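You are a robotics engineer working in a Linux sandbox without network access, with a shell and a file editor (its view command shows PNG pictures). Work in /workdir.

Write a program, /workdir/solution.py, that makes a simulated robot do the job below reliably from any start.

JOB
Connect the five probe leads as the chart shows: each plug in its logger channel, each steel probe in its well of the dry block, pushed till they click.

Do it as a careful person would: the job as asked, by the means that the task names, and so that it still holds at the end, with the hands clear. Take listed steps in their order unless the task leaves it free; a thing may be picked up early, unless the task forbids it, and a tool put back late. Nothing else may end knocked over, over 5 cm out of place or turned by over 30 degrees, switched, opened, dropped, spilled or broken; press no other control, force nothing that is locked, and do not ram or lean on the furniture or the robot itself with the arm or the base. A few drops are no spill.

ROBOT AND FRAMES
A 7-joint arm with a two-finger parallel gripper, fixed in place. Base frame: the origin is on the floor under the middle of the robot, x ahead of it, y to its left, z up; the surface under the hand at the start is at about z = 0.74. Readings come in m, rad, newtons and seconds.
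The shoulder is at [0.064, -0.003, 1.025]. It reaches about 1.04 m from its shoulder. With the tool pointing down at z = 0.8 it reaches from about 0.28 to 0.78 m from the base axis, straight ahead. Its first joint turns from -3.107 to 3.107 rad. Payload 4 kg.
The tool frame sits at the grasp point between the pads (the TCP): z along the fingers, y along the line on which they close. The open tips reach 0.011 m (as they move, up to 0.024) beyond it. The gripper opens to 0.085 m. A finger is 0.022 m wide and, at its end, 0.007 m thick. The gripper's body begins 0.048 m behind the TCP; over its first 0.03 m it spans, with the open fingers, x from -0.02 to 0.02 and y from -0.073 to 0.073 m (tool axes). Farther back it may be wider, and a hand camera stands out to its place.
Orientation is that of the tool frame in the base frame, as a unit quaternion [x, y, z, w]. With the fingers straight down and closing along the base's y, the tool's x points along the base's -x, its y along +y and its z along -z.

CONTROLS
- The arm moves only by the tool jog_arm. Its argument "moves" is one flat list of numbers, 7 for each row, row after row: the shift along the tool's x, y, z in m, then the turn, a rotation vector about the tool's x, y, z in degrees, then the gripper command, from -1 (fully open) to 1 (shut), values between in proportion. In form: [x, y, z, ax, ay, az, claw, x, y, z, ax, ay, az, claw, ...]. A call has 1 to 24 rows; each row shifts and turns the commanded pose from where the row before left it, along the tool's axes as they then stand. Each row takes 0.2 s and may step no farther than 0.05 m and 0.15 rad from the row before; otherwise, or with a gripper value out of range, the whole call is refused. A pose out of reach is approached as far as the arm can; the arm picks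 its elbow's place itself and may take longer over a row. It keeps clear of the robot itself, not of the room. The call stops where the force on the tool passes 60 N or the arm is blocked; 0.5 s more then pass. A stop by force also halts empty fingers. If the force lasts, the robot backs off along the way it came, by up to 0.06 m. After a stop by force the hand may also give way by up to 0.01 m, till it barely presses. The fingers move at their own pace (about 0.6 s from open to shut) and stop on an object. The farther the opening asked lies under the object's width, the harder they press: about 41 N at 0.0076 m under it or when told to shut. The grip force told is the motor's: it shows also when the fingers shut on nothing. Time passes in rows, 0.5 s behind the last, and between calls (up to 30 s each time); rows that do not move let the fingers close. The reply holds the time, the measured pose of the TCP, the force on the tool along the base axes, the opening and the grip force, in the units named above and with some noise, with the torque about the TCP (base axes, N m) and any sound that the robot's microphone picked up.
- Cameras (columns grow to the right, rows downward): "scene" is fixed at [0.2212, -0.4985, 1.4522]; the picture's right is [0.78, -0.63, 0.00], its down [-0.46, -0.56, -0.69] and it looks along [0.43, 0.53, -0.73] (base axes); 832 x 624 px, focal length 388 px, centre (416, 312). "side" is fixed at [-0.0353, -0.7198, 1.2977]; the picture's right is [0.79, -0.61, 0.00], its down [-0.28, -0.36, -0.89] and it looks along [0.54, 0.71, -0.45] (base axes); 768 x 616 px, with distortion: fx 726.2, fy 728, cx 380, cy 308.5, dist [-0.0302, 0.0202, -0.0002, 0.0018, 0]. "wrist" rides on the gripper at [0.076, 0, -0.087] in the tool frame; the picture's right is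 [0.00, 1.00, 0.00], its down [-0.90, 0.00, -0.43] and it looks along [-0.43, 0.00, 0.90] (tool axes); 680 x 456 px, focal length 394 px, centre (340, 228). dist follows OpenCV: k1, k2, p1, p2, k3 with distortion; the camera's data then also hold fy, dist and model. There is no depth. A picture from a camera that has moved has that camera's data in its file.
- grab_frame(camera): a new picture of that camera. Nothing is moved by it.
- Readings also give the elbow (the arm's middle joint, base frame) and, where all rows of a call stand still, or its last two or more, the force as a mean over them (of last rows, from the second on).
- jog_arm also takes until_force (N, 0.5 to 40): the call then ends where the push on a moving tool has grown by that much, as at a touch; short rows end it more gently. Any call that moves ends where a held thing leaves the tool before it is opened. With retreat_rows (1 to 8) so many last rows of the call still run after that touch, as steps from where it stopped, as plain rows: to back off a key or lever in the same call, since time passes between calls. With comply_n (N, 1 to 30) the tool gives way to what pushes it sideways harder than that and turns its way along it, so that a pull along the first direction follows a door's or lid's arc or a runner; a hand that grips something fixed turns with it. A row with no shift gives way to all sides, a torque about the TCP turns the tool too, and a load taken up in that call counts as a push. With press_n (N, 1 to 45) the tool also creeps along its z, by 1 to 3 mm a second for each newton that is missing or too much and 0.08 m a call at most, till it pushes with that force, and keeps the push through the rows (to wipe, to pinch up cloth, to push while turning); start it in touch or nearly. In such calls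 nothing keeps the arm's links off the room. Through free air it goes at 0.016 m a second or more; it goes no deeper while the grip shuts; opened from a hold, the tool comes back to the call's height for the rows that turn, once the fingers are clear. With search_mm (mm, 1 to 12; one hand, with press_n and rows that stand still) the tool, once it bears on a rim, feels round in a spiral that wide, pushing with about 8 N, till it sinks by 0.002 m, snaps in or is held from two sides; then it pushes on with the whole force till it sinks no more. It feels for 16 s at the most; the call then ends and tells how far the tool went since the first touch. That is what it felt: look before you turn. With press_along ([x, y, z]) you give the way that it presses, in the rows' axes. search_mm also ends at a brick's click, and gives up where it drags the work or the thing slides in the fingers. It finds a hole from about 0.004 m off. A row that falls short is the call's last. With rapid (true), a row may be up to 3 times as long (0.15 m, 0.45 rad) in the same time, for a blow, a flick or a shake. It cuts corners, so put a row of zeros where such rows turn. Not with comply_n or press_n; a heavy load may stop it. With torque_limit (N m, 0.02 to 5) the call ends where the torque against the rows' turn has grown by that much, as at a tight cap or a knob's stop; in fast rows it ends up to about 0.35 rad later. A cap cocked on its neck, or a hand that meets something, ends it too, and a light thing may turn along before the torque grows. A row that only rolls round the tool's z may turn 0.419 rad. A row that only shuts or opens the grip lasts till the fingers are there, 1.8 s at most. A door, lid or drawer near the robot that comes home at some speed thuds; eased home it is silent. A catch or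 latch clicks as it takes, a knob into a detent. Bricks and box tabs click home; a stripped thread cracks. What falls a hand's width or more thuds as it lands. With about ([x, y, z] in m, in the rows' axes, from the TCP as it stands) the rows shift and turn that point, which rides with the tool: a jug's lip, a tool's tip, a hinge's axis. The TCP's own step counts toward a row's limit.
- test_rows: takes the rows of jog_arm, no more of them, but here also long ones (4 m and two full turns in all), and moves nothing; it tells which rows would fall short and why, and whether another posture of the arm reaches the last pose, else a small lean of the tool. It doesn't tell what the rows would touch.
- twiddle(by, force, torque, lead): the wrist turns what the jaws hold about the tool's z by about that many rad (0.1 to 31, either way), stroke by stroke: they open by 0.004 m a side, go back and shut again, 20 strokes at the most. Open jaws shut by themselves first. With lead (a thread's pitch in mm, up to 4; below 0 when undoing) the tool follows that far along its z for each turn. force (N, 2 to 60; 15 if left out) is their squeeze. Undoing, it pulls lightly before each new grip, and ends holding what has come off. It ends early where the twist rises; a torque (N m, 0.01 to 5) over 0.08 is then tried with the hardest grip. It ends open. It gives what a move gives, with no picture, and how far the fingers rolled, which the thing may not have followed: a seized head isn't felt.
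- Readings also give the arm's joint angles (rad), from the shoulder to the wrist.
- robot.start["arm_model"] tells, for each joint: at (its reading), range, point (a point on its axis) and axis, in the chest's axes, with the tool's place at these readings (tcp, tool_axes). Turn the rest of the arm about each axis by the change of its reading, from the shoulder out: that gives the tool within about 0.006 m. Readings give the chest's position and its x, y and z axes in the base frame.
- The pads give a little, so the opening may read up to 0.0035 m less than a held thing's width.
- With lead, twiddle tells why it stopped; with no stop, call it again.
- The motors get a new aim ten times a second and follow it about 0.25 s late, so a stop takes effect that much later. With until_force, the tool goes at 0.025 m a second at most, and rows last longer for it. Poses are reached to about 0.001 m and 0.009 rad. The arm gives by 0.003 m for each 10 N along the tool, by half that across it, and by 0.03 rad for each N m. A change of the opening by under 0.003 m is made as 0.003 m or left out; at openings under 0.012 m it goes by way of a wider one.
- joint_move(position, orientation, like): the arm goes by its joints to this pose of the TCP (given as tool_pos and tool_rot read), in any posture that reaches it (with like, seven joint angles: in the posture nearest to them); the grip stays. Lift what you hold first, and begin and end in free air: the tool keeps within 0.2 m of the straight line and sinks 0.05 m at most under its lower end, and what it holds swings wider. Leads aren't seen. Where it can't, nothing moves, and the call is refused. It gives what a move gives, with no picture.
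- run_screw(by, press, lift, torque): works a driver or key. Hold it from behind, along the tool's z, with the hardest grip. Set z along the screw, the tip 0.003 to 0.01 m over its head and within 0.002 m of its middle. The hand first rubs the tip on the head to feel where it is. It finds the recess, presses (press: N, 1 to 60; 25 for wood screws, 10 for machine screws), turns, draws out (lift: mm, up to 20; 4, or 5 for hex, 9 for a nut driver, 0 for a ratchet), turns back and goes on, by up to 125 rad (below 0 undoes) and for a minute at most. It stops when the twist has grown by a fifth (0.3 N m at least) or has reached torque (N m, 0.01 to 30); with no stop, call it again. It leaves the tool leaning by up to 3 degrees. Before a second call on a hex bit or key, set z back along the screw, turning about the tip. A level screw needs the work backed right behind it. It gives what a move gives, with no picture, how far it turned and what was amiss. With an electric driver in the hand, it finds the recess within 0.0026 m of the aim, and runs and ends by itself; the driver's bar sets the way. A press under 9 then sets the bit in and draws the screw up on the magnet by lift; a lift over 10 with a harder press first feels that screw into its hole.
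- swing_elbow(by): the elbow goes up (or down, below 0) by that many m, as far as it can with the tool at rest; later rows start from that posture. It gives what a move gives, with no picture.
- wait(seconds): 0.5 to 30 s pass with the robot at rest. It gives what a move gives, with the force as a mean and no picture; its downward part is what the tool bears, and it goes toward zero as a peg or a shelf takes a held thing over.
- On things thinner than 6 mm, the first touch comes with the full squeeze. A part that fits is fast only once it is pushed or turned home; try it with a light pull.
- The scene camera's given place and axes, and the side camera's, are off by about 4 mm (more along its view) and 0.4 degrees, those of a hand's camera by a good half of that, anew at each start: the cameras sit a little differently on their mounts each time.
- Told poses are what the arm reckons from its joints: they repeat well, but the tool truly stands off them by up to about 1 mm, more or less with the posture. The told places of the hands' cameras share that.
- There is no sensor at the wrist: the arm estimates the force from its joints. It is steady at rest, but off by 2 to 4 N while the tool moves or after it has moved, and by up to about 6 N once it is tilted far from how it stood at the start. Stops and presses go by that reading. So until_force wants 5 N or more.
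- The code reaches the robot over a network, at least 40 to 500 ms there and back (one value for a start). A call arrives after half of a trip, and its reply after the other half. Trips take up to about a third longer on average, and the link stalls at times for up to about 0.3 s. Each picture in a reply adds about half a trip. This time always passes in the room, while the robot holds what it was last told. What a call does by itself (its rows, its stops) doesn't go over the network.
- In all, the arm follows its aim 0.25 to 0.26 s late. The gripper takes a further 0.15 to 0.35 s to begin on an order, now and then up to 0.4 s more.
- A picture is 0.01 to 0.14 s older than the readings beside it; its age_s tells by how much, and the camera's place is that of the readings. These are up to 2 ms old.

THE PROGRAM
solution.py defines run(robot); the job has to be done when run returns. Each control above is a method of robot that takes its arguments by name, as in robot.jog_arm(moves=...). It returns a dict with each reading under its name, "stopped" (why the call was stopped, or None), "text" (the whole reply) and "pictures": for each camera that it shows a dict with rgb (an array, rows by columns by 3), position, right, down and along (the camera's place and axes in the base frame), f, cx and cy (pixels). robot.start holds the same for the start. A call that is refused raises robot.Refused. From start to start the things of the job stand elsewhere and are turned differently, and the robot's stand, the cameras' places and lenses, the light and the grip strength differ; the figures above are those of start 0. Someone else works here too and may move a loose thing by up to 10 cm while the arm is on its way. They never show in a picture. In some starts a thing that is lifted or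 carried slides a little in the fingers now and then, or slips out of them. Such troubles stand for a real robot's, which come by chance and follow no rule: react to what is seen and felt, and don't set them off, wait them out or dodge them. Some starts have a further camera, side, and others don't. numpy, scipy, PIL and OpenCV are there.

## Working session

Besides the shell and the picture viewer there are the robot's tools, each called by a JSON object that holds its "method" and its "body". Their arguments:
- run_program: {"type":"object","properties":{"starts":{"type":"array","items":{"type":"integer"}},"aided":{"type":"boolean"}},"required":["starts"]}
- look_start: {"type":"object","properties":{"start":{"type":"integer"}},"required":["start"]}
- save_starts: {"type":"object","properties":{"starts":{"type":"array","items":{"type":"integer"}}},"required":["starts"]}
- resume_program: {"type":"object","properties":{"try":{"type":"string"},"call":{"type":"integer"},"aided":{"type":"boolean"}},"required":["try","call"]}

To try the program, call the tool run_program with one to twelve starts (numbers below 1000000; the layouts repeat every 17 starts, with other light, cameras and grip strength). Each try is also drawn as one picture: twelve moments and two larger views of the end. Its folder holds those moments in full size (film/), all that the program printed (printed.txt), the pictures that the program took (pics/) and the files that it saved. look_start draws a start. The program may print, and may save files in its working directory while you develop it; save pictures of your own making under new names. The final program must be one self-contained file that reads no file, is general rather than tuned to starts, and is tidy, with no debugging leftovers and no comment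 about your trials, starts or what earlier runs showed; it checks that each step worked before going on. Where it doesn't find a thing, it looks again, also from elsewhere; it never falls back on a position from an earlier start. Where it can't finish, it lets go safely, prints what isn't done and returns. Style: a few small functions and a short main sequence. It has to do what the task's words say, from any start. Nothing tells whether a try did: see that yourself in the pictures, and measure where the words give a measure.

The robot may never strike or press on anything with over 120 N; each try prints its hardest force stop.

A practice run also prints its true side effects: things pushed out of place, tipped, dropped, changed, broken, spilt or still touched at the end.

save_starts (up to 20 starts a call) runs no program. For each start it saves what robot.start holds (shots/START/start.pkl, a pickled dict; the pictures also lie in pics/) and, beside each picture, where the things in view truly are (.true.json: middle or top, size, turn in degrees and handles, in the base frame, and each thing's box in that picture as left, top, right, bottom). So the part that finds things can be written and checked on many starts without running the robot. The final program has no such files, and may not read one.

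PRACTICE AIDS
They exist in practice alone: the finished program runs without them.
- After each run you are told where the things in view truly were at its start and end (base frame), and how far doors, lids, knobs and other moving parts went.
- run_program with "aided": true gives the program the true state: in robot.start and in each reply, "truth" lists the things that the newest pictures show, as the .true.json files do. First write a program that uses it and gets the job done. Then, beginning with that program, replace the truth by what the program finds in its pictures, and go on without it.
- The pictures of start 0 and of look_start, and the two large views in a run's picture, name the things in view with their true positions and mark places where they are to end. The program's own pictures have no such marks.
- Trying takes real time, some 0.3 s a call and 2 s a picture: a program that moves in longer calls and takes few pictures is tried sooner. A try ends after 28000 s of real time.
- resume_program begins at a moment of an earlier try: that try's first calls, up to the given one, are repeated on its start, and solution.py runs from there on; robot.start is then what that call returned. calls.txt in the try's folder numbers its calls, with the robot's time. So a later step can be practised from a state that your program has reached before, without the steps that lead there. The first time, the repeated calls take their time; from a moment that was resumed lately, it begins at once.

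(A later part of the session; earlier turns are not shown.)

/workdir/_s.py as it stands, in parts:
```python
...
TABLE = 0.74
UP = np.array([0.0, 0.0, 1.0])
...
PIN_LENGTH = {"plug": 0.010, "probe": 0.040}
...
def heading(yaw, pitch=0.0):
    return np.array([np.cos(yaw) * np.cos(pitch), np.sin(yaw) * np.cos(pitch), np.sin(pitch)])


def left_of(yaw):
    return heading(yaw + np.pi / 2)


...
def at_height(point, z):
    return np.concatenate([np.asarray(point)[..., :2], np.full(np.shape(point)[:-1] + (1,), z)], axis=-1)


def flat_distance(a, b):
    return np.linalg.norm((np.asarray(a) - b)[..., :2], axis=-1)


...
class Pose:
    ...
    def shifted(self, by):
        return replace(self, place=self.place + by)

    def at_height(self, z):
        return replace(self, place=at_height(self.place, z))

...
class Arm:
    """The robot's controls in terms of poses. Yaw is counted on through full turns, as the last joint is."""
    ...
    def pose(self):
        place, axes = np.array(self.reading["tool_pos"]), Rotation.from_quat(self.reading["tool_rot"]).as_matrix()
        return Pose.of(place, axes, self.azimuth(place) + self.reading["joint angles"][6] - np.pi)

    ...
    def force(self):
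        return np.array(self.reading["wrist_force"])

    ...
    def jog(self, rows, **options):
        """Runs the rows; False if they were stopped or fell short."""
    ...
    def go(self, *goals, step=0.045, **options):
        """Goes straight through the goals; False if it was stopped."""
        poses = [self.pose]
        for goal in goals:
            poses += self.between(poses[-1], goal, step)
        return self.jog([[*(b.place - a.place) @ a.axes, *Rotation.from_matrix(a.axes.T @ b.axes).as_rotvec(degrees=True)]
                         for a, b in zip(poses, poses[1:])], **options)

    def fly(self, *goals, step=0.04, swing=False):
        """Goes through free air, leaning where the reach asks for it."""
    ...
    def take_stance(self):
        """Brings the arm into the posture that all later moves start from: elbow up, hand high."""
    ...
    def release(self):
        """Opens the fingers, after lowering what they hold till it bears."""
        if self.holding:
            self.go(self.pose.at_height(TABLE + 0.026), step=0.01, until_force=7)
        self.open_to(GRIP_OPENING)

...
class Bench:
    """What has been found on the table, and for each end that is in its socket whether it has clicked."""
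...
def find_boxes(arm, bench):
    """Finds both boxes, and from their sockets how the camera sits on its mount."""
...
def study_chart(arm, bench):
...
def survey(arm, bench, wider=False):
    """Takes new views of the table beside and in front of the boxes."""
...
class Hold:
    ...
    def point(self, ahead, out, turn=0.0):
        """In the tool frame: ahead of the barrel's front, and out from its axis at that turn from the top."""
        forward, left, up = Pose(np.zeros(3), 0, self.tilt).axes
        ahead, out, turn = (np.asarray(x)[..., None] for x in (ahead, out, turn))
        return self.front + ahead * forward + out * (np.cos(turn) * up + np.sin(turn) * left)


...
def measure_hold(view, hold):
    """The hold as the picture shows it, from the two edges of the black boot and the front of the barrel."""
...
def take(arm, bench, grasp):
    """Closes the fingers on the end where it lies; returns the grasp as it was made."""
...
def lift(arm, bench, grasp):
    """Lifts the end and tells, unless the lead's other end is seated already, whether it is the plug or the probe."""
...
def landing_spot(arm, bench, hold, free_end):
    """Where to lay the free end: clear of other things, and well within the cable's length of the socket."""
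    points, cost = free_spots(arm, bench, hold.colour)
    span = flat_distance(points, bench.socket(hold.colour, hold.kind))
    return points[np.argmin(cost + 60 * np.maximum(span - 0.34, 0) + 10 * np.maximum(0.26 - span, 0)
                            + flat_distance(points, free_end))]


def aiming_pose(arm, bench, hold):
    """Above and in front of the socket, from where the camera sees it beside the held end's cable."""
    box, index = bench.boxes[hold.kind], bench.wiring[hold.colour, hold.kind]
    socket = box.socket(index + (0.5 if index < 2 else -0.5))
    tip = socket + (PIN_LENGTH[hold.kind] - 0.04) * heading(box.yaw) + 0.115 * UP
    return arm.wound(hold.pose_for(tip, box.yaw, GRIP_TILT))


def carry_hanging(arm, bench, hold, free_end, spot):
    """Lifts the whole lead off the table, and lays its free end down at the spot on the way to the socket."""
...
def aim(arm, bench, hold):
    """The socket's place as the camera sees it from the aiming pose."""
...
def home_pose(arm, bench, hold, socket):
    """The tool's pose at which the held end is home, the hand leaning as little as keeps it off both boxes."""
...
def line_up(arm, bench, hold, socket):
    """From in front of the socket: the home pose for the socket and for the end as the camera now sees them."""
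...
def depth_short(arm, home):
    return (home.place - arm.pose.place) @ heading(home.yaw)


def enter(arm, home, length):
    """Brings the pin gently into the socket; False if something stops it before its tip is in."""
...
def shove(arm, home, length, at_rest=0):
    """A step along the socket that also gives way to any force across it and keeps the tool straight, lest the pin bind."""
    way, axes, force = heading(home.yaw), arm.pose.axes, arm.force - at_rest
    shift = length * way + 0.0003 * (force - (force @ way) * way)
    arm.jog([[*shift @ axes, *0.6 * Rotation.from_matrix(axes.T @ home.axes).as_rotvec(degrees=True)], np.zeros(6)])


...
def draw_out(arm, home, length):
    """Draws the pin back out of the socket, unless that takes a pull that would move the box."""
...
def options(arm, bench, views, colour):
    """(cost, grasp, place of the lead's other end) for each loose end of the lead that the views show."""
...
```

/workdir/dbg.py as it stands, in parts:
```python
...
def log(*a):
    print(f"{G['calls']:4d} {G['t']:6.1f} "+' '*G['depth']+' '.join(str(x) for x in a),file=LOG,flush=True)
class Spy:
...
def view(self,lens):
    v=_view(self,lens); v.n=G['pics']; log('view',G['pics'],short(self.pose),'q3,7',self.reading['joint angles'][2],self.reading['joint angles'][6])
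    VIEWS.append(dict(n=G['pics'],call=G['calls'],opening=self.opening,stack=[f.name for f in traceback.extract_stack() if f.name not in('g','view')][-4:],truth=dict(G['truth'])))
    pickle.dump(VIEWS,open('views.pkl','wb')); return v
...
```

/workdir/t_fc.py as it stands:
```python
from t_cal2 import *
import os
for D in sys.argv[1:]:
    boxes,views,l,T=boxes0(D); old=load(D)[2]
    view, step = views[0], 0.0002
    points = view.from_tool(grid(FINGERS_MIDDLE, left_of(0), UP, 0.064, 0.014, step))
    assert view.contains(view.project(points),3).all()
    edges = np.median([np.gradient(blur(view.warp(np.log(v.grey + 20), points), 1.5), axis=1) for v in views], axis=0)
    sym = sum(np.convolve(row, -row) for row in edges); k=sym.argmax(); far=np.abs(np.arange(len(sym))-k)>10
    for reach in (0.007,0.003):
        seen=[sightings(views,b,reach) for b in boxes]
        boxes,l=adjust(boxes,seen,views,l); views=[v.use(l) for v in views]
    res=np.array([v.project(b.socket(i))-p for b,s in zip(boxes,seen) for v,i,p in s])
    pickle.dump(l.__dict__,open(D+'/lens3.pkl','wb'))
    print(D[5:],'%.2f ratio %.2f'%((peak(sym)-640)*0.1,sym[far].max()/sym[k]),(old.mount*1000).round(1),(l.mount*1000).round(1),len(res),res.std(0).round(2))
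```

View /workdir/v/a.png

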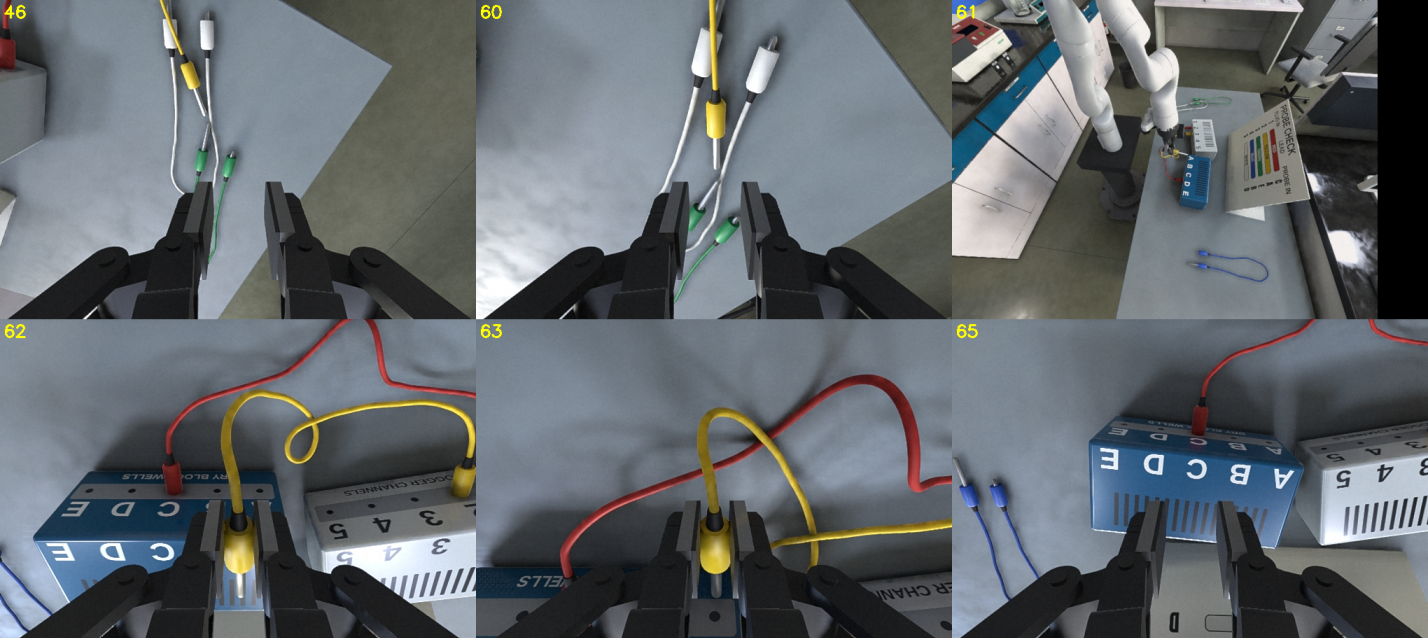

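```bash
cd /workdir
cat mkres.py; cat build.py; ls exp; mkdir -p exp; cat > exp/twist.py <<'E'
def rep(arm,home,tag):
    A=np.array([heading(home.yaw),left_of(home.yaw),UP]); r=arm.reading
    log(tag,(A@(arm.pose.place-home.place)*1000).round(1),'F',(A@arm.force).round(1),'M',(A@r['moment']).round(2),'roll %.2f'%arm.pose.roll,r['opening'],r.get('heard') or '',r['stopped'] or '')
def plain(arm,home,hold):
    at_rest=arm.force
    for _ in range(12):
        shove(arm,home,0.004,at_rest); rep(arm,home,'plain')
        if depth_short(arm,home)<0.007: break
def wiggle(axis,amp,force,tag):
    def f(arm,home,hold):
        ax=home.axes; v={'roll':heading(home.yaw),'yaw':UP,'pitch':left_of(home.yaw)}[axis]@ax*np.degrees(amp)
        for _ in range(7):
            about=hold.point(max(depth_short(arm,home),0)+0.005,0)
            arm.jog([np.r_[0,0,0,s*v] for s in (1,-1,-1,1)]+[np.zeros(6)],about=about.tolist(),press_n=force,press_along=(heading(home.yaw)@ax).tolist()); rep(arm,home,tag)
            if depth_short(arm,home)<0.008: break
    return f
def run(robot):
    robot=Spy(robot); arm,bench=Arm(robot),Bench()
    arm.take_stance(); find_boxes(arm,bench); study_chart(arm,bench); survey(arm,bench)
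    for colour in ('green','yellow','red'):
        opts=options(arm,bench,bench.views,colour)
        ends=[o for o in opts if o[1].direct and flat_distance(np.array(G['truth'][colour+' probe']['centre']),o[1].end.middle)<0.025]
        if ends: break
    _,grasp,other=ends[0]
    grasp=take(arm,bench,grasp); hold=lift(arm,bench,grasp); hold=replace(hold,kind='probe')
    bench.wiring[colour,'probe']=2
    carry_hanging(arm,bench,hold,other,landing_spot(arm,bench,hold,other))
    for well,strategies in ((2,(plain,wiggle('roll',0,10,'press10'),wiggle('roll',0.14,10,'roll10'),wiggle('yaw',0.02,10,'yaw10'),wiggle('pitch',0.04,10,'pitch10'),plain)),(3,(plain,wiggle('roll',0.14,13,'roll13'))),(4,(wiggle('roll',0.14,13,'roll13'),plain))):
        bench.wiring[colour,'probe']=well
        arm.fly(arm.pose.at_height(TABLE+0.18),aiming_pose(arm,bench,hold))
        socket=aim(arm,bench,hold); home=home_pose(arm,bench,hold,socket); ready=home.shifted(-0.054*heading(home.yaw))
        arm.fly(ready.at_height(arm.pose.place[2]),ready.shifted(0.075*UP))
        for st in strategies:
            arm.go(ready,step=0.005)
            home=line_up(arm,bench,hold,socket); H=measure_hold(arm.view(bench.lens),hold)
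            if enter(arm,home,0.04):
                rep(arm,home,f'WELL {well}'); st(arm,home,H)
            draw_out(arm,home,0.04)
E
python3 build.py dbg.py exp/twist.py && python3 -c "import solution"
```

```text
# mkres.py RUN statecall exp.py : solution.py = src + dbg + restore() + exp (exp defines main(arm, bench))
import sys,glob,pickle,base64,os
from build import source
D=sys.argv[1]; f=[x for x in sorted(glob.glob(D+'/state_*')) if int(x[-8:-4])<=int(sys.argv[2])][-1]
st=pickle.load(open(f,'rb'))
if os.path.exists(D+'/lens2.pkl'): st['lens']=pickle.load(open(D+'/lens2.pkl','rb'))
s=source()+'\n\n'+open('dbg.py').read()+f'''
ST=pickle.loads(base64.b64decode({base64.b64encode(pickle.dumps(st))!r}))
def restore(robot):
    arm=Arm.__new__(Arm); arm.robot,arm.reading,arm.snaps,arm.shoulder=robot,robot.start,0,ST['shoulder']
    arm.claw=1.0 if robot.start['opening']<0.018 else 1-2*robot.start['opening']/0.085
    b=Bench(); b.lens=Lens(**ST['lens']); b.boxes={{k:Box(**v) for k,v in ST['boxes'].items()}}; b.chart=Chart(**ST['chart'])
    b.wiring,b.edge,b.seated,b.misses=ST['wiring'],ST['edge'],ST['seated'],ST['misses']
    return arm,b
def _run(robot): main(*restore(robot))
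'''+open(sys.argv[3]).read()
open('solution.py','w').write(s); print(f,st['seated'])
import glob,sys
def source(): return '\n\n\n'.join(open(f).read().strip('\n') for f in sorted(glob.glob('/workdir/src/*.py')))+'\n'
if __name__=='__main__':
    s=source()
    for f in sys.argv[1:]: s+='\n\n'+open(f).read()
    open('/workdir/solution.py','w').write(s)
e1.py
e2.py
e3.py
e4.py
```

{"method": "run_program", "body": {"starts": [21,24], "aided": true}}

```text
start 21: the program crashed; ended at 94 s after 57 calls; force stops 0; side effects: none; picture: runs/025_start21/film.png
truly, at the start (base frame, m): red lead middle [0.494, 0.196, 0.743]; red plug middle [0.363, 0.193, 0.747], turned -80.0 degrees; red probe middle [0.355, 0.151, 0.747], turned -80.0 degrees; yellow lead middle [0.502, -0.364, 0.743]; yellow plug middle [0.371, -0.357, 0.747], turned -84.0 degrees; yellow probe middle [0.36, -0.399, 0.747], turned -84.0 degrees; green lead middle [0.602, 0.412, 0.743]; green plug middle [0.471, 0.405, 0.747], turned -78.0 degrees; green probe middle [0.464, 0.363, 0.747], turned -78.0 degrees; blue lead middle [0.656, -0.466, 0.743]; blue plug middle [0.528, -0.44, 0.747], turned -93.0 degrees; blue probe middle [0.511, -0.48, 0.747], turned -93.0 degrees; white lead middle [0.456, 0.345, 0.743]; white plug middle [0.33, 0.31, 0.747], turned -66.0 degrees; white probe middle [0.333, 0.268, 0.747], turned -66.0 degrees; probe logger middle [0.511, 0.057, 0.783], turned -83.0 degrees
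truly, at the end (base frame, m): red lead middle [0.494, 0.196, 0.743]; red plug middle [0.363, 0.193, 0.747], turned -80.0 degrees; red probe middle [0.355, 0.151, 0.747], turned -80.0 degrees; yellow lead middle [0.502, -0.364, 0.743]; yellow plug middle [0.371, -0.357, 0.747], turned -84.0 degrees; yellow probe middle [0.36, -0.399, 0.747], turned -84.0 degrees; green lead middle [0.605, 0.401, 0.743]; green plug middle [0.471, 0.405, 0.747], turned -79.0 degrees; green probe middle [0.467, 0.362, 0.749], turned -83.0 degrees; blue lead middle [0.656, -0.466, 0.743]; blue plug middle [0.528, -0.44, 0.747], turned -93.0 degrees; blue probe middle [0.511, -0.48, 0.747], turned -93.0 degrees; white lead middle [0.456, 0.345, 0.743]; white plug middle [0.33, 0.31, 0.747], turned -66.0 degrees; white probe middle [0.333, 0.268, 0.747], turned -66.0 degrees; probe logger middle [0.511, 0.057, 0.783], turned -83.0 degrees
Traceback (most recent call last):
  File "solution.py", line 1584, in run
    grasp=take(arm,bench,grasp); hold=lift(arm,bench,grasp); hold=replace(hold,kind='probe')
                                      ~~~~^^^^^^^^^^^^^^^^^
  File "solution.py", line 1480, in g
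    r=f(*a,**k)
  File "solution.py", line 1065, in lift
    arm.fly(taken.shifted(height * UP), step=0.015)
    ~~~~~~~^^^^^^^^^^^^^^^^^^^^^^^^^^^^^^^^^^^^^^^^
  File "solution.py", line 684, in fly
    raise Mishap(f"the arm did not get through ({self.reading['stopped'] or 'out of reach'})")
<run_path>.Mishap: the arm did not get through (stopped in row 3: the held thing left the tool; the commanded pose is now the measured one)

start 24: the program ran to its end; ended at 516 s after 360 calls; force stops 0; side effects: tp green lead probe is still touched; picture: runs/025_start24/film.png
truly, at the start (base frame, m): red lead middle [0.29, 0.645, 0.743]; red plug middle [0.184, 0.579, 0.747], turned -56.0 degrees; red probe middle [0.194, 0.537, 0.747], turned -56.0 degrees; yellow lead middle [0.555, 0.178, 0.743]; yellow plug middle [0.424, 0.153, 0.747], turned -59.0 degrees; yellow probe middle [0.432, 0.111, 0.747], turned -59.0 degrees; green lead middle [0.129, 0.653, 0.743]; green plug middle [0.002, 0.621, 0.747], turned -67.0 degrees; green probe middle [0.003, 0.578, 0.747], turned -67.0 degrees; blue lead middle [0.691, 0.145, 0.743]; blue plug middle [0.596, 0.055, 0.747], turned -38.0 degrees; blue probe middle [0.618, 0.018, 0.747], turned -38.0 degrees; white lead middle [0.173, 0.606, 0.744]; white plug middle [0.09, 0.525, 0.747], turned -62.0 degrees; white probe middle [0.095, 0.483, 0.747], turned -62.0 degrees; probe logger middle [0.288, 0.43, 0.783], turned -19.0 degrees
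truly, at the end (base frame, m): red lead middle [0.29, 0.645, 0.743]; red plug middle [0.184, 0.579, 0.747], turned -56.0 degrees; red probe middle [0.194, 0.537, 0.747], turned -56.0 degrees; yellow lead middle [0.555, 0.178, 0.743]; yellow plug middle [0.424, 0.153, 0.747], turned -59.0 degrees; yellow probe middle [0.432, 0.111, 0.747], turned -59.0 degrees; green lead middle [0.428, 0.075, 0.759]; green plug middle [0.572, -0.026, 0.748], turned -122.0 degrees; green probe middle [0.468, 0.168, 0.784], turned 131.0 degrees; blue lead middle [0.691, 0.145, 0.743]; blue plug middle [0.596, 0.055, 0.747], turned -38.0 degrees; blue probe middle [0.618, 0.018, 0.747], turned -38.0 degrees; white lead middle [0.175, 0.604, 0.743]; white plug middle [0.089, 0.527, 0.748], turned -64.0 degrees; white probe middle [0.095, 0.483, 0.747], turned -62.0 degrees; dry block middle [0.491, 0.292, 0.791], turned -49.0 degrees
```

```bash
cd /workdir && grep -E "WELL|plain|press10|roll1|yaw10|pitch10|TRUE" runs/025_start24/log.txt | sed -E 's/ +/ /g' | cut -c1-140
```

```text
 58 108.3 TRUE probe tip true-est [-1.2 -0.5 0.8] pitch true 0.0 est 0.0 dyaw -0.4
 71 150.9 TRUE probe tip true-est [-1. -0.1 -0.4] pitch true 1.0 est 0.9 dyaw 0.7
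 72 150.9 TRUE probe tip true-est [-0.5 -0.8 0.5] pitch true 1.0 est 0.8 dyaw 0.7
 77 158.5 WELL 2 [-29.1 -1. -0.4] F [-1.6 0.2 0.2] M [-0.07 -0.2 0.29] roll 0.00 0.0148 
 78 159.6 plain [-25. -0.7 0.1] F [-2. -0.3 2.4] M [ 0.06 -0.17 0.23] roll -0.00 0.0144 
 79 160.8 plain [-22.6 -0.5 0.1] F [-4. -0.9 0.9] M [-0.04 0.02 0.22] roll 0.00 0.0144 
 80 162.0 plain [-18.8 -0.7 0.1] F [-4.5 0.4 -0.7] M [-0.08 -0.09 0.15] roll -0.00 0.0144 
 81 163.2 plain [-16.3 -0.6 0.1] F [-7.6 0.1 0.2] M [ 0.02 -0.12 0.14] roll 0.00 0.0144 
 82 164.3 plain [-14.6 -0.7 0. ] F [-11.6 0.1 3.3] M [ 0. -0.12 0.11] roll 0.00 0.0144 
 83 165.5 plain [-12. -0.6 -0.1] F [-12.6 0.2 -0.2] M [-0.2 -0.08 -0.01] roll 0.00 0.0144 
 84 166.7 plain [-6.8 -0.5 -0.1] F [-12.5 1.6 0.9] M [-0.21 -0.07 0.04] roll 0.00 0.0144 
 101 185.5 TRUE probe tip true-est [-0.5 -0.5 0.4] pitch true 2.0 est 1.7 dyaw 0.2
 102 185.5 TRUE probe tip true-est [-0.5 -0.6 0.7] pitch true 2.0 est 1.6 dyaw 0.2
 107 192.9 WELL 2 [-29.6 -0.5 -0.1] F [-1.6 -0.2 0.5] M [-0.13 -0.1 0.14] roll -0.00 0.0148 
 108 194.7 press10 [-20.7 -0.6 -0.1] F [-4.7 -1.1 2. ] M [-0.1 -0.12 0.17] roll -0.00 0.0144 
 109 196.4 press10 [-15.9 -0.5 0. ] F [-7.9 -0.6 2.8] M [-0.12 -0.11 -0.06] roll -0.00 0.0144 
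 110 198.2 press10 [-14.9 -0.5 0.1] F [-10. -0.9 3.8] M [-0.21 -0.12 -0.09] roll -0.00 0.0144 
 111 199.9 press10 [-14.9 -0.4 0. ] F [-9.9 -0.8 3.8] M [-0.22 -0.12 -0.1 ] roll -0.00 0.0144 
 112 201.7 press10 [-14.9 -0.4 0. ] F [-9.9 -0.9 3.7] M [-0.22 -0.12 -0.1 ] roll -0.00 0.0144 
 113 203.5 press10 [-14.5 -0.4 -0.3] F [-9.6 -1. 3.7] M [-0.26 -0.09 -0.1 ] roll -0.00 0.0144 
 114 205.2 press10 [-14.4 -0.4 -0.4] F [-11. -0.5 4.1] M [-0.24 -0.12 -0.07] roll -0.00 0.0144 
 128 220.4 TRUE probe tip true-est [-0.6 -0.1 -0.4] pitch true 2.0 est 2.4 dyaw -0.4
 129 220.4 TRUE probe tip true-est [-0.7 -0. -0. ] pitch true 2.0 est 2.3 dyaw -0.4
 132 226.1 WELL 2 [-28.9 -0.4 -0. ] F [-2. -0.2 1.4] M [-0.36 -0.19 0.06] roll 0.00 0.0144 
 133 227.9 roll10 [-22.1 -0.1 -1.4] F [-8.1 -2. 1.1] M [-0.17 -0.17 -0.07] roll 0.00 0.0144 
 134 229.7 roll10 [-18.3 -0.2 -1.3] F [-7.1 -2.2 0.6] M [-0.32 -0.05 0.05] roll 0.01 0.0144 
 135 231.5 roll10 [-15.6 -0.1 -1.1] F [-6.9 -1.3 0.1] M [-0.28 0.23 0.03] roll 0.00 0.0144 
 136 233.3 roll10 [-13.9 -0.3 -1.2] F [-10.4 -1.6 2.3] M [-0.25 -0.04 -0.09] roll 0.00 0.0144 
 137 235.1 roll10 [-13.2 -0.3 -1.2] F [-9. -3.2 3.2] M [-0.2 0.04 -0.12] roll 0.01 0.0144 
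 138 236.9 roll10 [-11.9 -0.3 -1.6] F [-7.3 -2.4 0.6] M [-0.03 0.06 0.15] roll 0.00 0.0144 
 139 238.7 roll10 [-10.9 0. -1.4] F [-10.9 -2.9 2.9] M [-0.18 -0.02 -0.08] roll 0.00 0.0144 
 154 255.1 TRUE probe tip true-est [-0.8 -0.4 -0.5] pitch true 3.0 est 4.4 dyaw 0.4
 155 255.1 TRUE probe tip true-est [-0.9 -0.5 -0.2] pitch true 3.0 est 4.3 dyaw 0.4
 159 261.7 WELL 2 [-29.1 0.2 -0.1] F [-1.9 -0.1 1.9] M [-0.35 -0.35 0.15] roll -0.00 0.0144 
 160 263.5 yaw10 [-21.5 0.1 -0.2] F [-7.3 -1.6 1.6] M [-0.15 -0.42 -0.08] roll -0.00 0.0144 
 161 265.2 yaw10 [-16.1 -0.3 -0.5] F [-5.2 -1.7 0.9] M [ 0.06 -0.33 0.06] roll 0.00 0.0144 
 162 267.0 yaw10 [-14.9 -0.2 -0.8] F [-10. -1.3 0.9] M [-0.11 -0.29 0.06] roll 0.00 0.0144 
 163 268.8 yaw10 [-13.8 -0.5 -1. ] F [-8.1 -0.1 1.3] M [-0.18 -0.03 0.05] roll 0.00 0.0144 
 164 270.6 yaw10 [-13.5 -0.1 -1. ] F [-10. -1.3 0.5] M [-0.14 -0.26 0.04] roll 0.00 0.0144 
 165 272.3 yaw10 [-13. -0.3 -1.1] F [-9.4 -0.2 0.1] M [-0.34 -0.03 0.17] roll 0.00 0.0144 
 166 274.1 yaw10 [-12.8 -0.1 -1.3] F [-9.8 -0.8 1.2] M [-0.24 0.02 0.05] roll 0.00 0.0144 
 180 289.5 TRUE probe tip true-est [-1.6 -0.5 -0.2] pitch true 5.0 est 6.0 dyaw 0.2
 181 289.5 TRUE probe tip true-est [-1.8 -0.6 -0.4] pitch true 5.0 est 6.0 dyaw 0.2
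 184 295.1 WELL 2 [-28.6 -0.2 0. ] F [-2.1 -0.7 0.2] M [-0.27 -0.28 0.14] roll 0.00 0.0144 
 185 296.9 pitch10 [-20.5 -0.3 -0.3] F [-5.5 -0.6 1.3] M [-0.43 -0.15 0.15] roll -0.00 0.0144 
 186 298.7 pitch10 [-15.2 -0.4 -0.7] F [-6.5 -2.2 -0.6] M [-0.02 -0.07 0.03] roll -0.00 0.0144 
 187 300.4 pitch10 [-13.7 -0.1 -0.7] F [-9.6 -1. 1. ] M [-0.17 -0.09 0.18] roll -0.00 0.0144 
 188 302.2 pitch10 [-13. -0.5 -0.9] F [-10.7 -0.2 1.8] M [-0.22 0. 0.05] roll -0.00 0.0144 
 189 304.0 pitch10 [-12.2 -0.3 -0.8] F [-11.3 -1.9 2.6] M [-0.04 0.05 -0.01] roll -0.00 0.0144 
 190 305.8 pitch10 [-11.5 -0.2 -0.4] F [-10.7 -2. 1.8] M [-0.13 0.11 0.06] roll -0.00 0.0144 
 191 307.5 pitch10 [-10.9 -0.6 -0.5] F [-10.8 -1.9 1.6] M [-0.11 0.01 0.04] roll 0.00 0.0144 
 206 324.2 TRUE probe tip true-est [-1.6 -0.4 -0.9] pitch true 6.0 est 7.4 dyaw -0.0
 207 324.2 TRUE probe tip true-est [-1.6 -0.4 -0.7] pitch true 6.0 est 7.3 dyaw -0.0
 211 331.1 WELL 2 [-29.3 -0.4 0.4] F [-1.8 1.9 -0.7] M [-0.35 -0.18 0.17] roll 0.00 0.0144 
 212 332.3 plain [-25.4 0.2 -0.3] F [-2.2 1.6 -0.3] M [-0.36 -0.34 0.09] roll -0.00 0.0144 
 213 333.4 plain [-22.3 -0.1 -0.2] F [-5.2 0.1 1. ] M [-0.11 -0.28 0.13] roll -0.00 0.0144 
 214 334.6 plain [-19.5 -0.2 -0.2] F [-5.7 1.5 -0.2] M [-0.24 -0.11 0.13] roll 0.00 0.0144 
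 215 335.8 plain [-15.9 -0.7 0.2] F [-7.3 2.1 0.6] M [-0.19 -0.34 0.18] roll 0.01 0.0144 
 216 336.9 plain [-14.7 -0.1 -0. ] F [-11.4 2.4 2.6] M [-0.22 -0.23 0.15] roll 0.00 0.0144 
 217 338.1 plain [-11.7 0. -0. ] F [-12.8 2.1 0.5] M [-0.31 -0.15 0.27] roll -0.00 0.0144 
 218 339.3 plain [-8. -0.3 0.3] F [-12.9 1.1 -2.1] M [-0.37 0.09 -0.05] roll 0.00 0.0144 
 219 340.4 plain [-4.8 -0.4 -0. ] F [-13.2 1.8 1. ] M [-0.34 0.12 0.13] roll 0.00 0.0144 
 240 366.0 TRUE probe tip true-est [-1.7 -0.7 -0.4] pitch true 6.0 est 7.1 dyaw 0.1
 241 366.0 TRUE probe tip true-est [-1.7 -0.7 0.4] pitch true 6.0 est 7.1 dyaw 0.1
 246 373.9 WELL 3 [-28. -0.1 -0.4] F [-1.7 -1.3 1. ] M [-0.12 -0.26 0.17] roll -0.01 0.0144 
 247 375.0 plain [-24.6 -0. -0.5] F [-0.2 -1.4 0.6] M [-0.11 -0.09 0.08] roll -0.00 0.0144 
 248 376.2 plain [-22.3 -0.2 0. ] F [-3.5 -2. -0.1] M [-0.1 -0.03 0.17] roll -0.00 0.0144 
 249 377.4 plain [-19.5 0.1 -0.2] F [-6.5 -2.2 1.6] M [-0.16 0.01 0.05] roll 0.00 0.0144 
 250 378.5 plain [-16. -0.2 -0.1] F [-7.3 -1. 1.4] M [-0.23 0.09 0.06] roll 0.00 0.0144 
 251 379.7 plain [-15.7 -0.5 -0.1] F [-12.9 -0.8 4.9] M [-0.27 0.11 0.01] roll 0.00 0.0144 
 252 380.9 plain [-12.6 -0.3 0.2] F [-13.9 -1.4 1.9] M [-0.42 0.16 0.02] roll 0.00 0.0144 
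 253 382.0 plain [-8.5 -0.1 0.2] F [-13.8 -0.6 2.6] M [-0.48 0.39 0.16] roll -0.00 0.0144 
 254 383.2 plain [-5.3 -0.2 -0.1] F [-14.3 -1. 2.5] M [-0.56 0.33 0.05] roll -0.00 0.0144 
 272 403.3 TRUE probe tip true-est [-1.3 -0.2 -0. ] pitch true 5.0 est 6.7 dyaw 0.1
 273 403.3 TRUE probe tip true-est [-1.6 -0.2 -0.7] pitch true 5.0 est 6.6 dyaw 0.1
 278 410.9 WELL 3 [-29.1 -0.1 -0.3] F [-1.5 -0.4 -0.1] M [-0.29 -0.16 0.2 ] roll 0.01 0.0144 
 279 412.7 roll13 [-17.9 -0. -0.9] F [-6.8 -0.9 2.5] M [-0.17 0.13 0.07] roll 0.01 0.0144 
 280 414.5 roll13 [-13.8 -0.4 -0.7] F [-10.9 -0.3 3.7] M [-0.13 0.02 0.14] roll 0.01 0.0144 
 281 416.3 roll13 [-11.8 -0.4 -0.7] F [-10.8 -0.1 3.6] M [-0.24 0.13 0.11] roll 0.00 0.0144 
 282 418.1 roll13 [-10.1 -0.4 -0.6] F [-13.4 0.7 5.7] M [-0.24 0.03 0.06] roll 0.01 0.0144 
 283 419.9 roll13 [-8. -0.4 -0.5] F [-10.4 -0. 4.5] M [-0.25 0.15 0.14] roll 0.00 0.0144 
 302 443.4 TRUE probe tip true-est [-2.3 -0.5 0.3] pitch true 5.0 est 6.3 dyaw 0.4
 303 443.4 TRUE probe tip true-est [-2.2 -0.5 0.5] pitch true 5.0 est 6.3 dyaw 0.4
 307 450.1 WELL 4 [-29.3 -0.6 -0.4] F [-1.4 -0.9 1. ] M [-0.14 -0.05 0.26] roll -0.01 0.0144 
 308 451.9 roll13 [-17.8 -0.7 -0.9] F [-6.4 -0.6 2.8] M [-0.31 0.01 0. ] roll -0.00 0.0144 
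 309 453.8 roll13 [-14. -0.5 -0.5] F [-12. -1.6 5.6] M [-0.08 -0.01 0.22] roll -0.01 0.0144 
 310 455.6 roll13 [-12.3 -0.8 -0.2] F [-11.9 -1.9 4.5] M [-0.16 0.12 0.02] roll 0.00 0.0144 
 311 457.4 roll13 [-10.2 -0.6 -0.3] F [-12.3 -1.9 5.2] M [-0.18 0.1 0.17] roll -0.00 0.0144 
 312 459.2 roll13 [-8.5 -0.6 -0.2] F [-12.3 -0.7 4.9] M [-0.51 0.03 0.12] roll -0.00 0.0144 
 313 461.0 roll13 [-6.8 -0.8 -0.4] F [-12.4 -1.1 4.4] M [-0.28 -0.06 -0.01] roll -0.00 0.0144 
 330 480.0 TRUE probe tip true-est [-2.6 -1. 0.2] pitch true 5.0 est 6.6 dyaw 0.1
 331 480.0 TRUE probe tip true-est [-2.6 -0.8 0.4] pitch true 5.0 est 6.5 dyaw 0.1
 336 487.8 WELL 4 [-28.9 -0.7 0.1] F [-0.8 -1.2 1.4] M [-0.36 -0.08 0.09] roll -0.00 0.0144 
 337 489.0 plain [-24.8 -0.6 0.1] F [-1. -2.6 0.6] M [-0.33 -0.07 -0.08] roll -0.00 0.0144 
 338 490.1 plain [-22.5 -0.6 0.1] F [-4.7 -1.4 4. ] M [-0.33 -0.17 0.1 ] roll -0.00 0.0144 
 339 491.3 plain [-20.5 -0.7 0.1] F [-7.3 -1.5 3.9] M [-0.3 0.07 0.06] roll -0.00 0.0144 
 340 492.5 plain [-16.6 -0.8 0.5] F [-6.9 -1.2 2.2] M [-0.29 0.09 0.09] roll 0.00 0.0144 
 341 493.7 plain [-15.4 -0.9 0.1] F [-9.5 -1.3 3.2] M [-0.24 0.3 -0.06] roll 0.00 0.0144 
 342 494.8 plain [-12.5 -1. 0.8] F [-13.8 -1.1 2.5] M [-0.28 0.12 -0.03] roll 0.00 0.0144 
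 343 496.0 plain [-9.4 -0.8 0.5] F [-14.6 -1.2 2. ] M [-0.37 0.14 0.07] roll -0.00 0.0144 
 344 497.2 plain [-5.6 -0.6 0.9] F [-13.9 -1.4 2.1] M [-0.27 0.21 -0.05] roll -0.00 0.0144 
```

```bash
cd /workdir
python3 - <<'E'
s=open('exp/twist.py').read()
s=s[:s.index('def plain')]+'''
def plain(arm,home,hold):
    at_rest=arm.force; n=arm.snaps
    for _ in range(16):
        shove(arm,home,0.004,at_rest); rep(arm,home,'plain')
        if arm.snaps>n: break
def twist(arm,home,hold):
    ax=home.axes; v=heading(home.yaw)@ax*np.degrees(0.14); n=arm.snaps; after=0; force=7
    for _ in range(22):
        d=depth_short(arm,home)
        arm.jog([np.r_[0,0,0,s*v] for s in (1,-1,-1,1)*2]+[np.zeros(6)],about=hold.point(0,0).tolist(),press_n=force,press_along=(heading(home.yaw)@ax).tolist()); rep(arm,home,f'twist{force}')
        if arm.snaps>n: after+=1
        elif d-depth_short(arm,home)<0.001: force+=1.5
        if after>2: break
def pull(arm,home):
    way=heading(home.yaw)
    shove(arm,home,arm.force@way/2500); shove(arm,home,arm.force@way/2500); rep(arm,home,'rest')
    for _ in range(16):
        shove(arm,home,-0.002); rep(arm,home,'pull')
        if depth_short(arm,home)>0.006 or arm.force@way>26: break
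def run(robot):
    robot=Spy(robot); arm,bench=Arm(robot),Bench()
    arm.take_stance(); find_boxes(arm,bench); study_chart(arm,bench); survey(arm,bench)
    KIND='plug' if robot.start['tool_pos'][1]*1e4//1%2 else 'probe'
    for colour in ('red','yellow','green','white'):
        opts=options(arm,bench,bench.views,colour)
        ends=[o for o in opts if o[1].direct and flat_distance(np.array(G['truth'][colour+' '+KIND]['centre']),o[1].end.middle)<0.025]
        if not ends: continue
        _,grasp,other=ends[0]
        try:
            grasp=take(arm,bench,grasp); hold=lift(arm,bench,grasp); hold=replace(hold,kind=KIND); break
        except Mishap: arm.release()
    bench.wiring[colour,KIND]=2; L=PIN_LENGTH[KIND]
    carry_hanging(arm,bench,hold,other,landing_spot(arm,bench,hold,other))
    for st in (twist,plain):
        arm.fly(arm.pose.at_height(TABLE+0.18),aiming_pose(arm,bench,hold))
        try: socket=aim(arm,bench,hold)
        except Mishap: break
        home=home_pose(arm,bench,hold,socket); ready=home.shifted(-(L+0.014)*heading(home.yaw))
        arm.fly(ready.at_height(arm.pose.place[2]),ready.shifted(0.075*UP))
        arm.go(ready,step=0.005)
        home=line_up(arm,bench,hold,socket); H=measure_hold(arm.view(bench.lens),hold)
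        if enter(arm,home,L):
            rep(arm,home,f'WELL {KIND}'); st(arm,home,H); pull(arm,home)
        if not draw_out(arm,home,L): break
'''
open('exp/twist2.py','w').write(s)
E
python3 build.py dbg.py exp/twist2.py && python3 -c "import solution"
```

```text
(no output)
```

{"method": "run_program", "body": {"starts": [17,21,24], "aided": true}}

```text
start 17: the program ran to its end; ended at 232 s after 154 calls; force stops 0; side effects: tp yellow lead probe is still touched; picture: runs/026_start17/film.png
truly, at the start (base frame, m): red lead middle [0.407, 0.29, 0.761]; red plug middle [0.341, 0.211, 0.747], turned -68.0 degrees; red probe middle [0.342, 0.169, 0.747], turned -68.0 degrees; yellow lead middle [0.568, -0.25, 0.743]; yellow plug middle [0.442, -0.216, 0.747], turned -96.0 degrees; yellow probe middle [0.422, -0.254, 0.747], turned -96.0 degrees; green lead middle [0.565, 0.433, 0.743]; green plug middle [0.448, 0.491, 0.747], turned -107.0 degrees; green probe middle [0.422, 0.457, 0.747], turned -107.0 degrees; blue lead middle [0.64, -0.376, 0.743]; blue plug middle [0.511, -0.353, 0.747], turned -91.0 degrees; blue probe middle [0.495, -0.393, 0.747], turned -91.0 degrees; white lead middle [0.452, 0.444, 0.748]; white plug middle [0.343, 0.381, 0.747], turned -58.0 degrees; white probe middle [0.351, 0.339, 0.747], turned -58.0 degrees; probe logger middle [0.453, 0.155, 0.783], turned -89.0 degrees
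truly, at the end (base frame, m): red lead middle [0.407, 0.29, 0.761]; red plug middle [0.341, 0.211, 0.747], turned -68.0 degrees; red probe middle [0.342, 0.169, 0.747], turned -68.0 degrees; yellow lead middle [0.3, -0.139, 0.759]; yellow plug middle [0.372, -0.301, 0.748], turned -154.0 degrees; yellow probe middle [0.397, -0.08, 0.782], turned 91.0 degrees; green lead middle [0.565, 0.433, 0.743]; green plug middle [0.448, 0.491, 0.747], turned -107.0 degrees; green probe middle [0.422, 0.457, 0.747], turned -107.0 degrees; blue lead middle [0.64, -0.376, 0.743]; blue plug middle [0.511, -0.353, 0.747], turned -91.0 degrees; blue probe middle [0.495, -0.393, 0.747], turned -91.0 degrees; white lead middle [0.452, 0.444, 0.748]; white plug middle [0.343, 0.381, 0.747], turned -58.0 degrees; white probe middle [0.351, 0.339, 0.747], turned -58.0 degrees; dry block middle [0.493, -0.077, 0.791], turned -89.0 degrees

start 21: the program ran to its end; ended at 221 s after 143 calls; force stops 0; side effects: tp red lead probe is still touched; picture: runs/026_start21/film.png
truly, at the start (base frame, m): red lead middle [0.494, 0.196, 0.743]; red plug middle [0.363, 0.193, 0.747], turned -80.0 degrees; red probe middle [0.355, 0.151, 0.747], turned -80.0 degrees; yellow lead middle [0.502, -0.364, 0.743]; yellow plug middle [0.371, -0.357, 0.747], turned -84.0 degrees; yellow probe middle [0.36, -0.399, 0.747], turned -84.0 degrees; green lead middle [0.602, 0.412, 0.743]; green plug middle [0.471, 0.405, 0.747], turned -78.0 degrees; green probe middle [0.464, 0.363, 0.747], turned -78.0 degrees; blue lead middle [0.656, -0.466, 0.743]; blue plug middle [0.528, -0.44, 0.747], turned -93.0 degrees; blue probe middle [0.511, -0.48, 0.747], turned -93.0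 degrees; white lead middle [0.456, 0.345, 0.743]; white plug middle [0.33, 0.31, 0.747], turned -66.0 degrees; white probe middle [0.333, 0.268, 0.747], turned -66.0 degrees; probe logger middle [0.511, 0.057, 0.783], turned -83.0 degrees
truly, at the end (base frame, m): red lead middle [0.294, -0.293, 0.748]; red plug middle [0.414, -0.45, 0.75], turned 40.0 degrees; red probe middle [0.387, -0.173, 0.781], turned 86.0 degrees; yellow lead middle [0.502, -0.364, 0.743]; yellow plug middle [0.371, -0.357, 0.747], turned -84.0 degrees; yellow probe middle [0.36, -0.399, 0.747], turned -84.0 degrees; green lead middle [0.602, 0.412, 0.743]; green plug middle [0.471, 0.405, 0.747], turned -78.0 degrees; green probe middle [0.464, 0.363, 0.747], turned -78.0 degrees; blue lead middle [0.656, -0.466, 0.743]; blue plug middle [0.528, -0.44, 0.747], turned -93.0 degrees; blue probe middle [0.511, -0.48, 0.747], turned -93.0 degrees; white lead middle [0.456, 0.345, 0.743]; white plug middle [0.33, 0.31, 0.747], turned -66.0 degrees; white probe middle [0.333, 0.268, 0.747], turned -66.0 degrees; dry block middle [0.484, -0.181, 0.791], turned -94.0 degrees

start 24: the program ran to its end; ended at 297 s after 165 calls; force stops 0; side effects: tp red lead probe is still touched; picture: runs/026_start24/film.png
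truly, at the start (base frame, m): red lead middle [0.29, 0.645, 0.743]; red plug middle [0.184, 0.579, 0.747], turned -56.0 degrees; red probe middle [0.194, 0.537, 0.747], turned -56.0 degrees; yellow lead middle [0.555, 0.178, 0.743]; yellow plug middle [0.424, 0.153, 0.747], turned -59.0 degrees; yellow probe middle [0.432, 0.111, 0.747], turned -59.0 degrees; green lead middle [0.129, 0.653, 0.743]; green plug middle [0.002, 0.621, 0.747], turned -67.0 degrees; green probe middle [0.003, 0.578, 0.747], turned -67.0 degrees; blue lead middle [0.691, 0.145, 0.743]; blue plug middle [0.596, 0.055, 0.747], turned -38.0 degrees; blue probe middle [0.618, 0.018, 0.747], turned -38.0 degrees; white lead middle [0.173, 0.606, 0.744]; white plug middle [0.09, 0.525, 0.747], turned -62.0 degrees; white probe middle [0.095, 0.483, 0.747], turned -62.0 degrees; probe logger middle [0.288, 0.43, 0.783], turned -19.0 degrees
truly, at the end (base frame, m): red lead middle [0.431, 0.063, 0.749]; red plug middle [0.627, -0.001, 0.75], turned 63.0 degrees; red probe middle [0.415, 0.229, 0.78], turned 130.0 degrees; yellow lead middle [0.555, 0.178, 0.743]; yellow plug middle [0.424, 0.153, 0.747], turned -59.0 degrees; yellow probe middle [0.432, 0.111, 0.747], turned -59.0 degrees; green lead middle [0.129, 0.653, 0.743]; green plug middle [0.002, 0.621, 0.747], turned -67.0 degrees; green probe middle [0.003, 0.578, 0.747], turned -67.0 degrees; blue lead middle [0.691, 0.145, 0.743]; blue plug middle [0.596, 0.055, 0.747], turned -38.0 degrees; blue probe middle [0.618, 0.018, 0.747], turned -38.0 degrees; white lead middle [0.173, 0.605, 0.744]; white plug middle [0.09, 0.525, 0.747], turned -62.0 degrees; white probe middle [0.095, 0.483, 0.747], turned -62.0 degrees; dry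 block middle [0.491, 0.292, 0.791], turned -49.0 degrees
```

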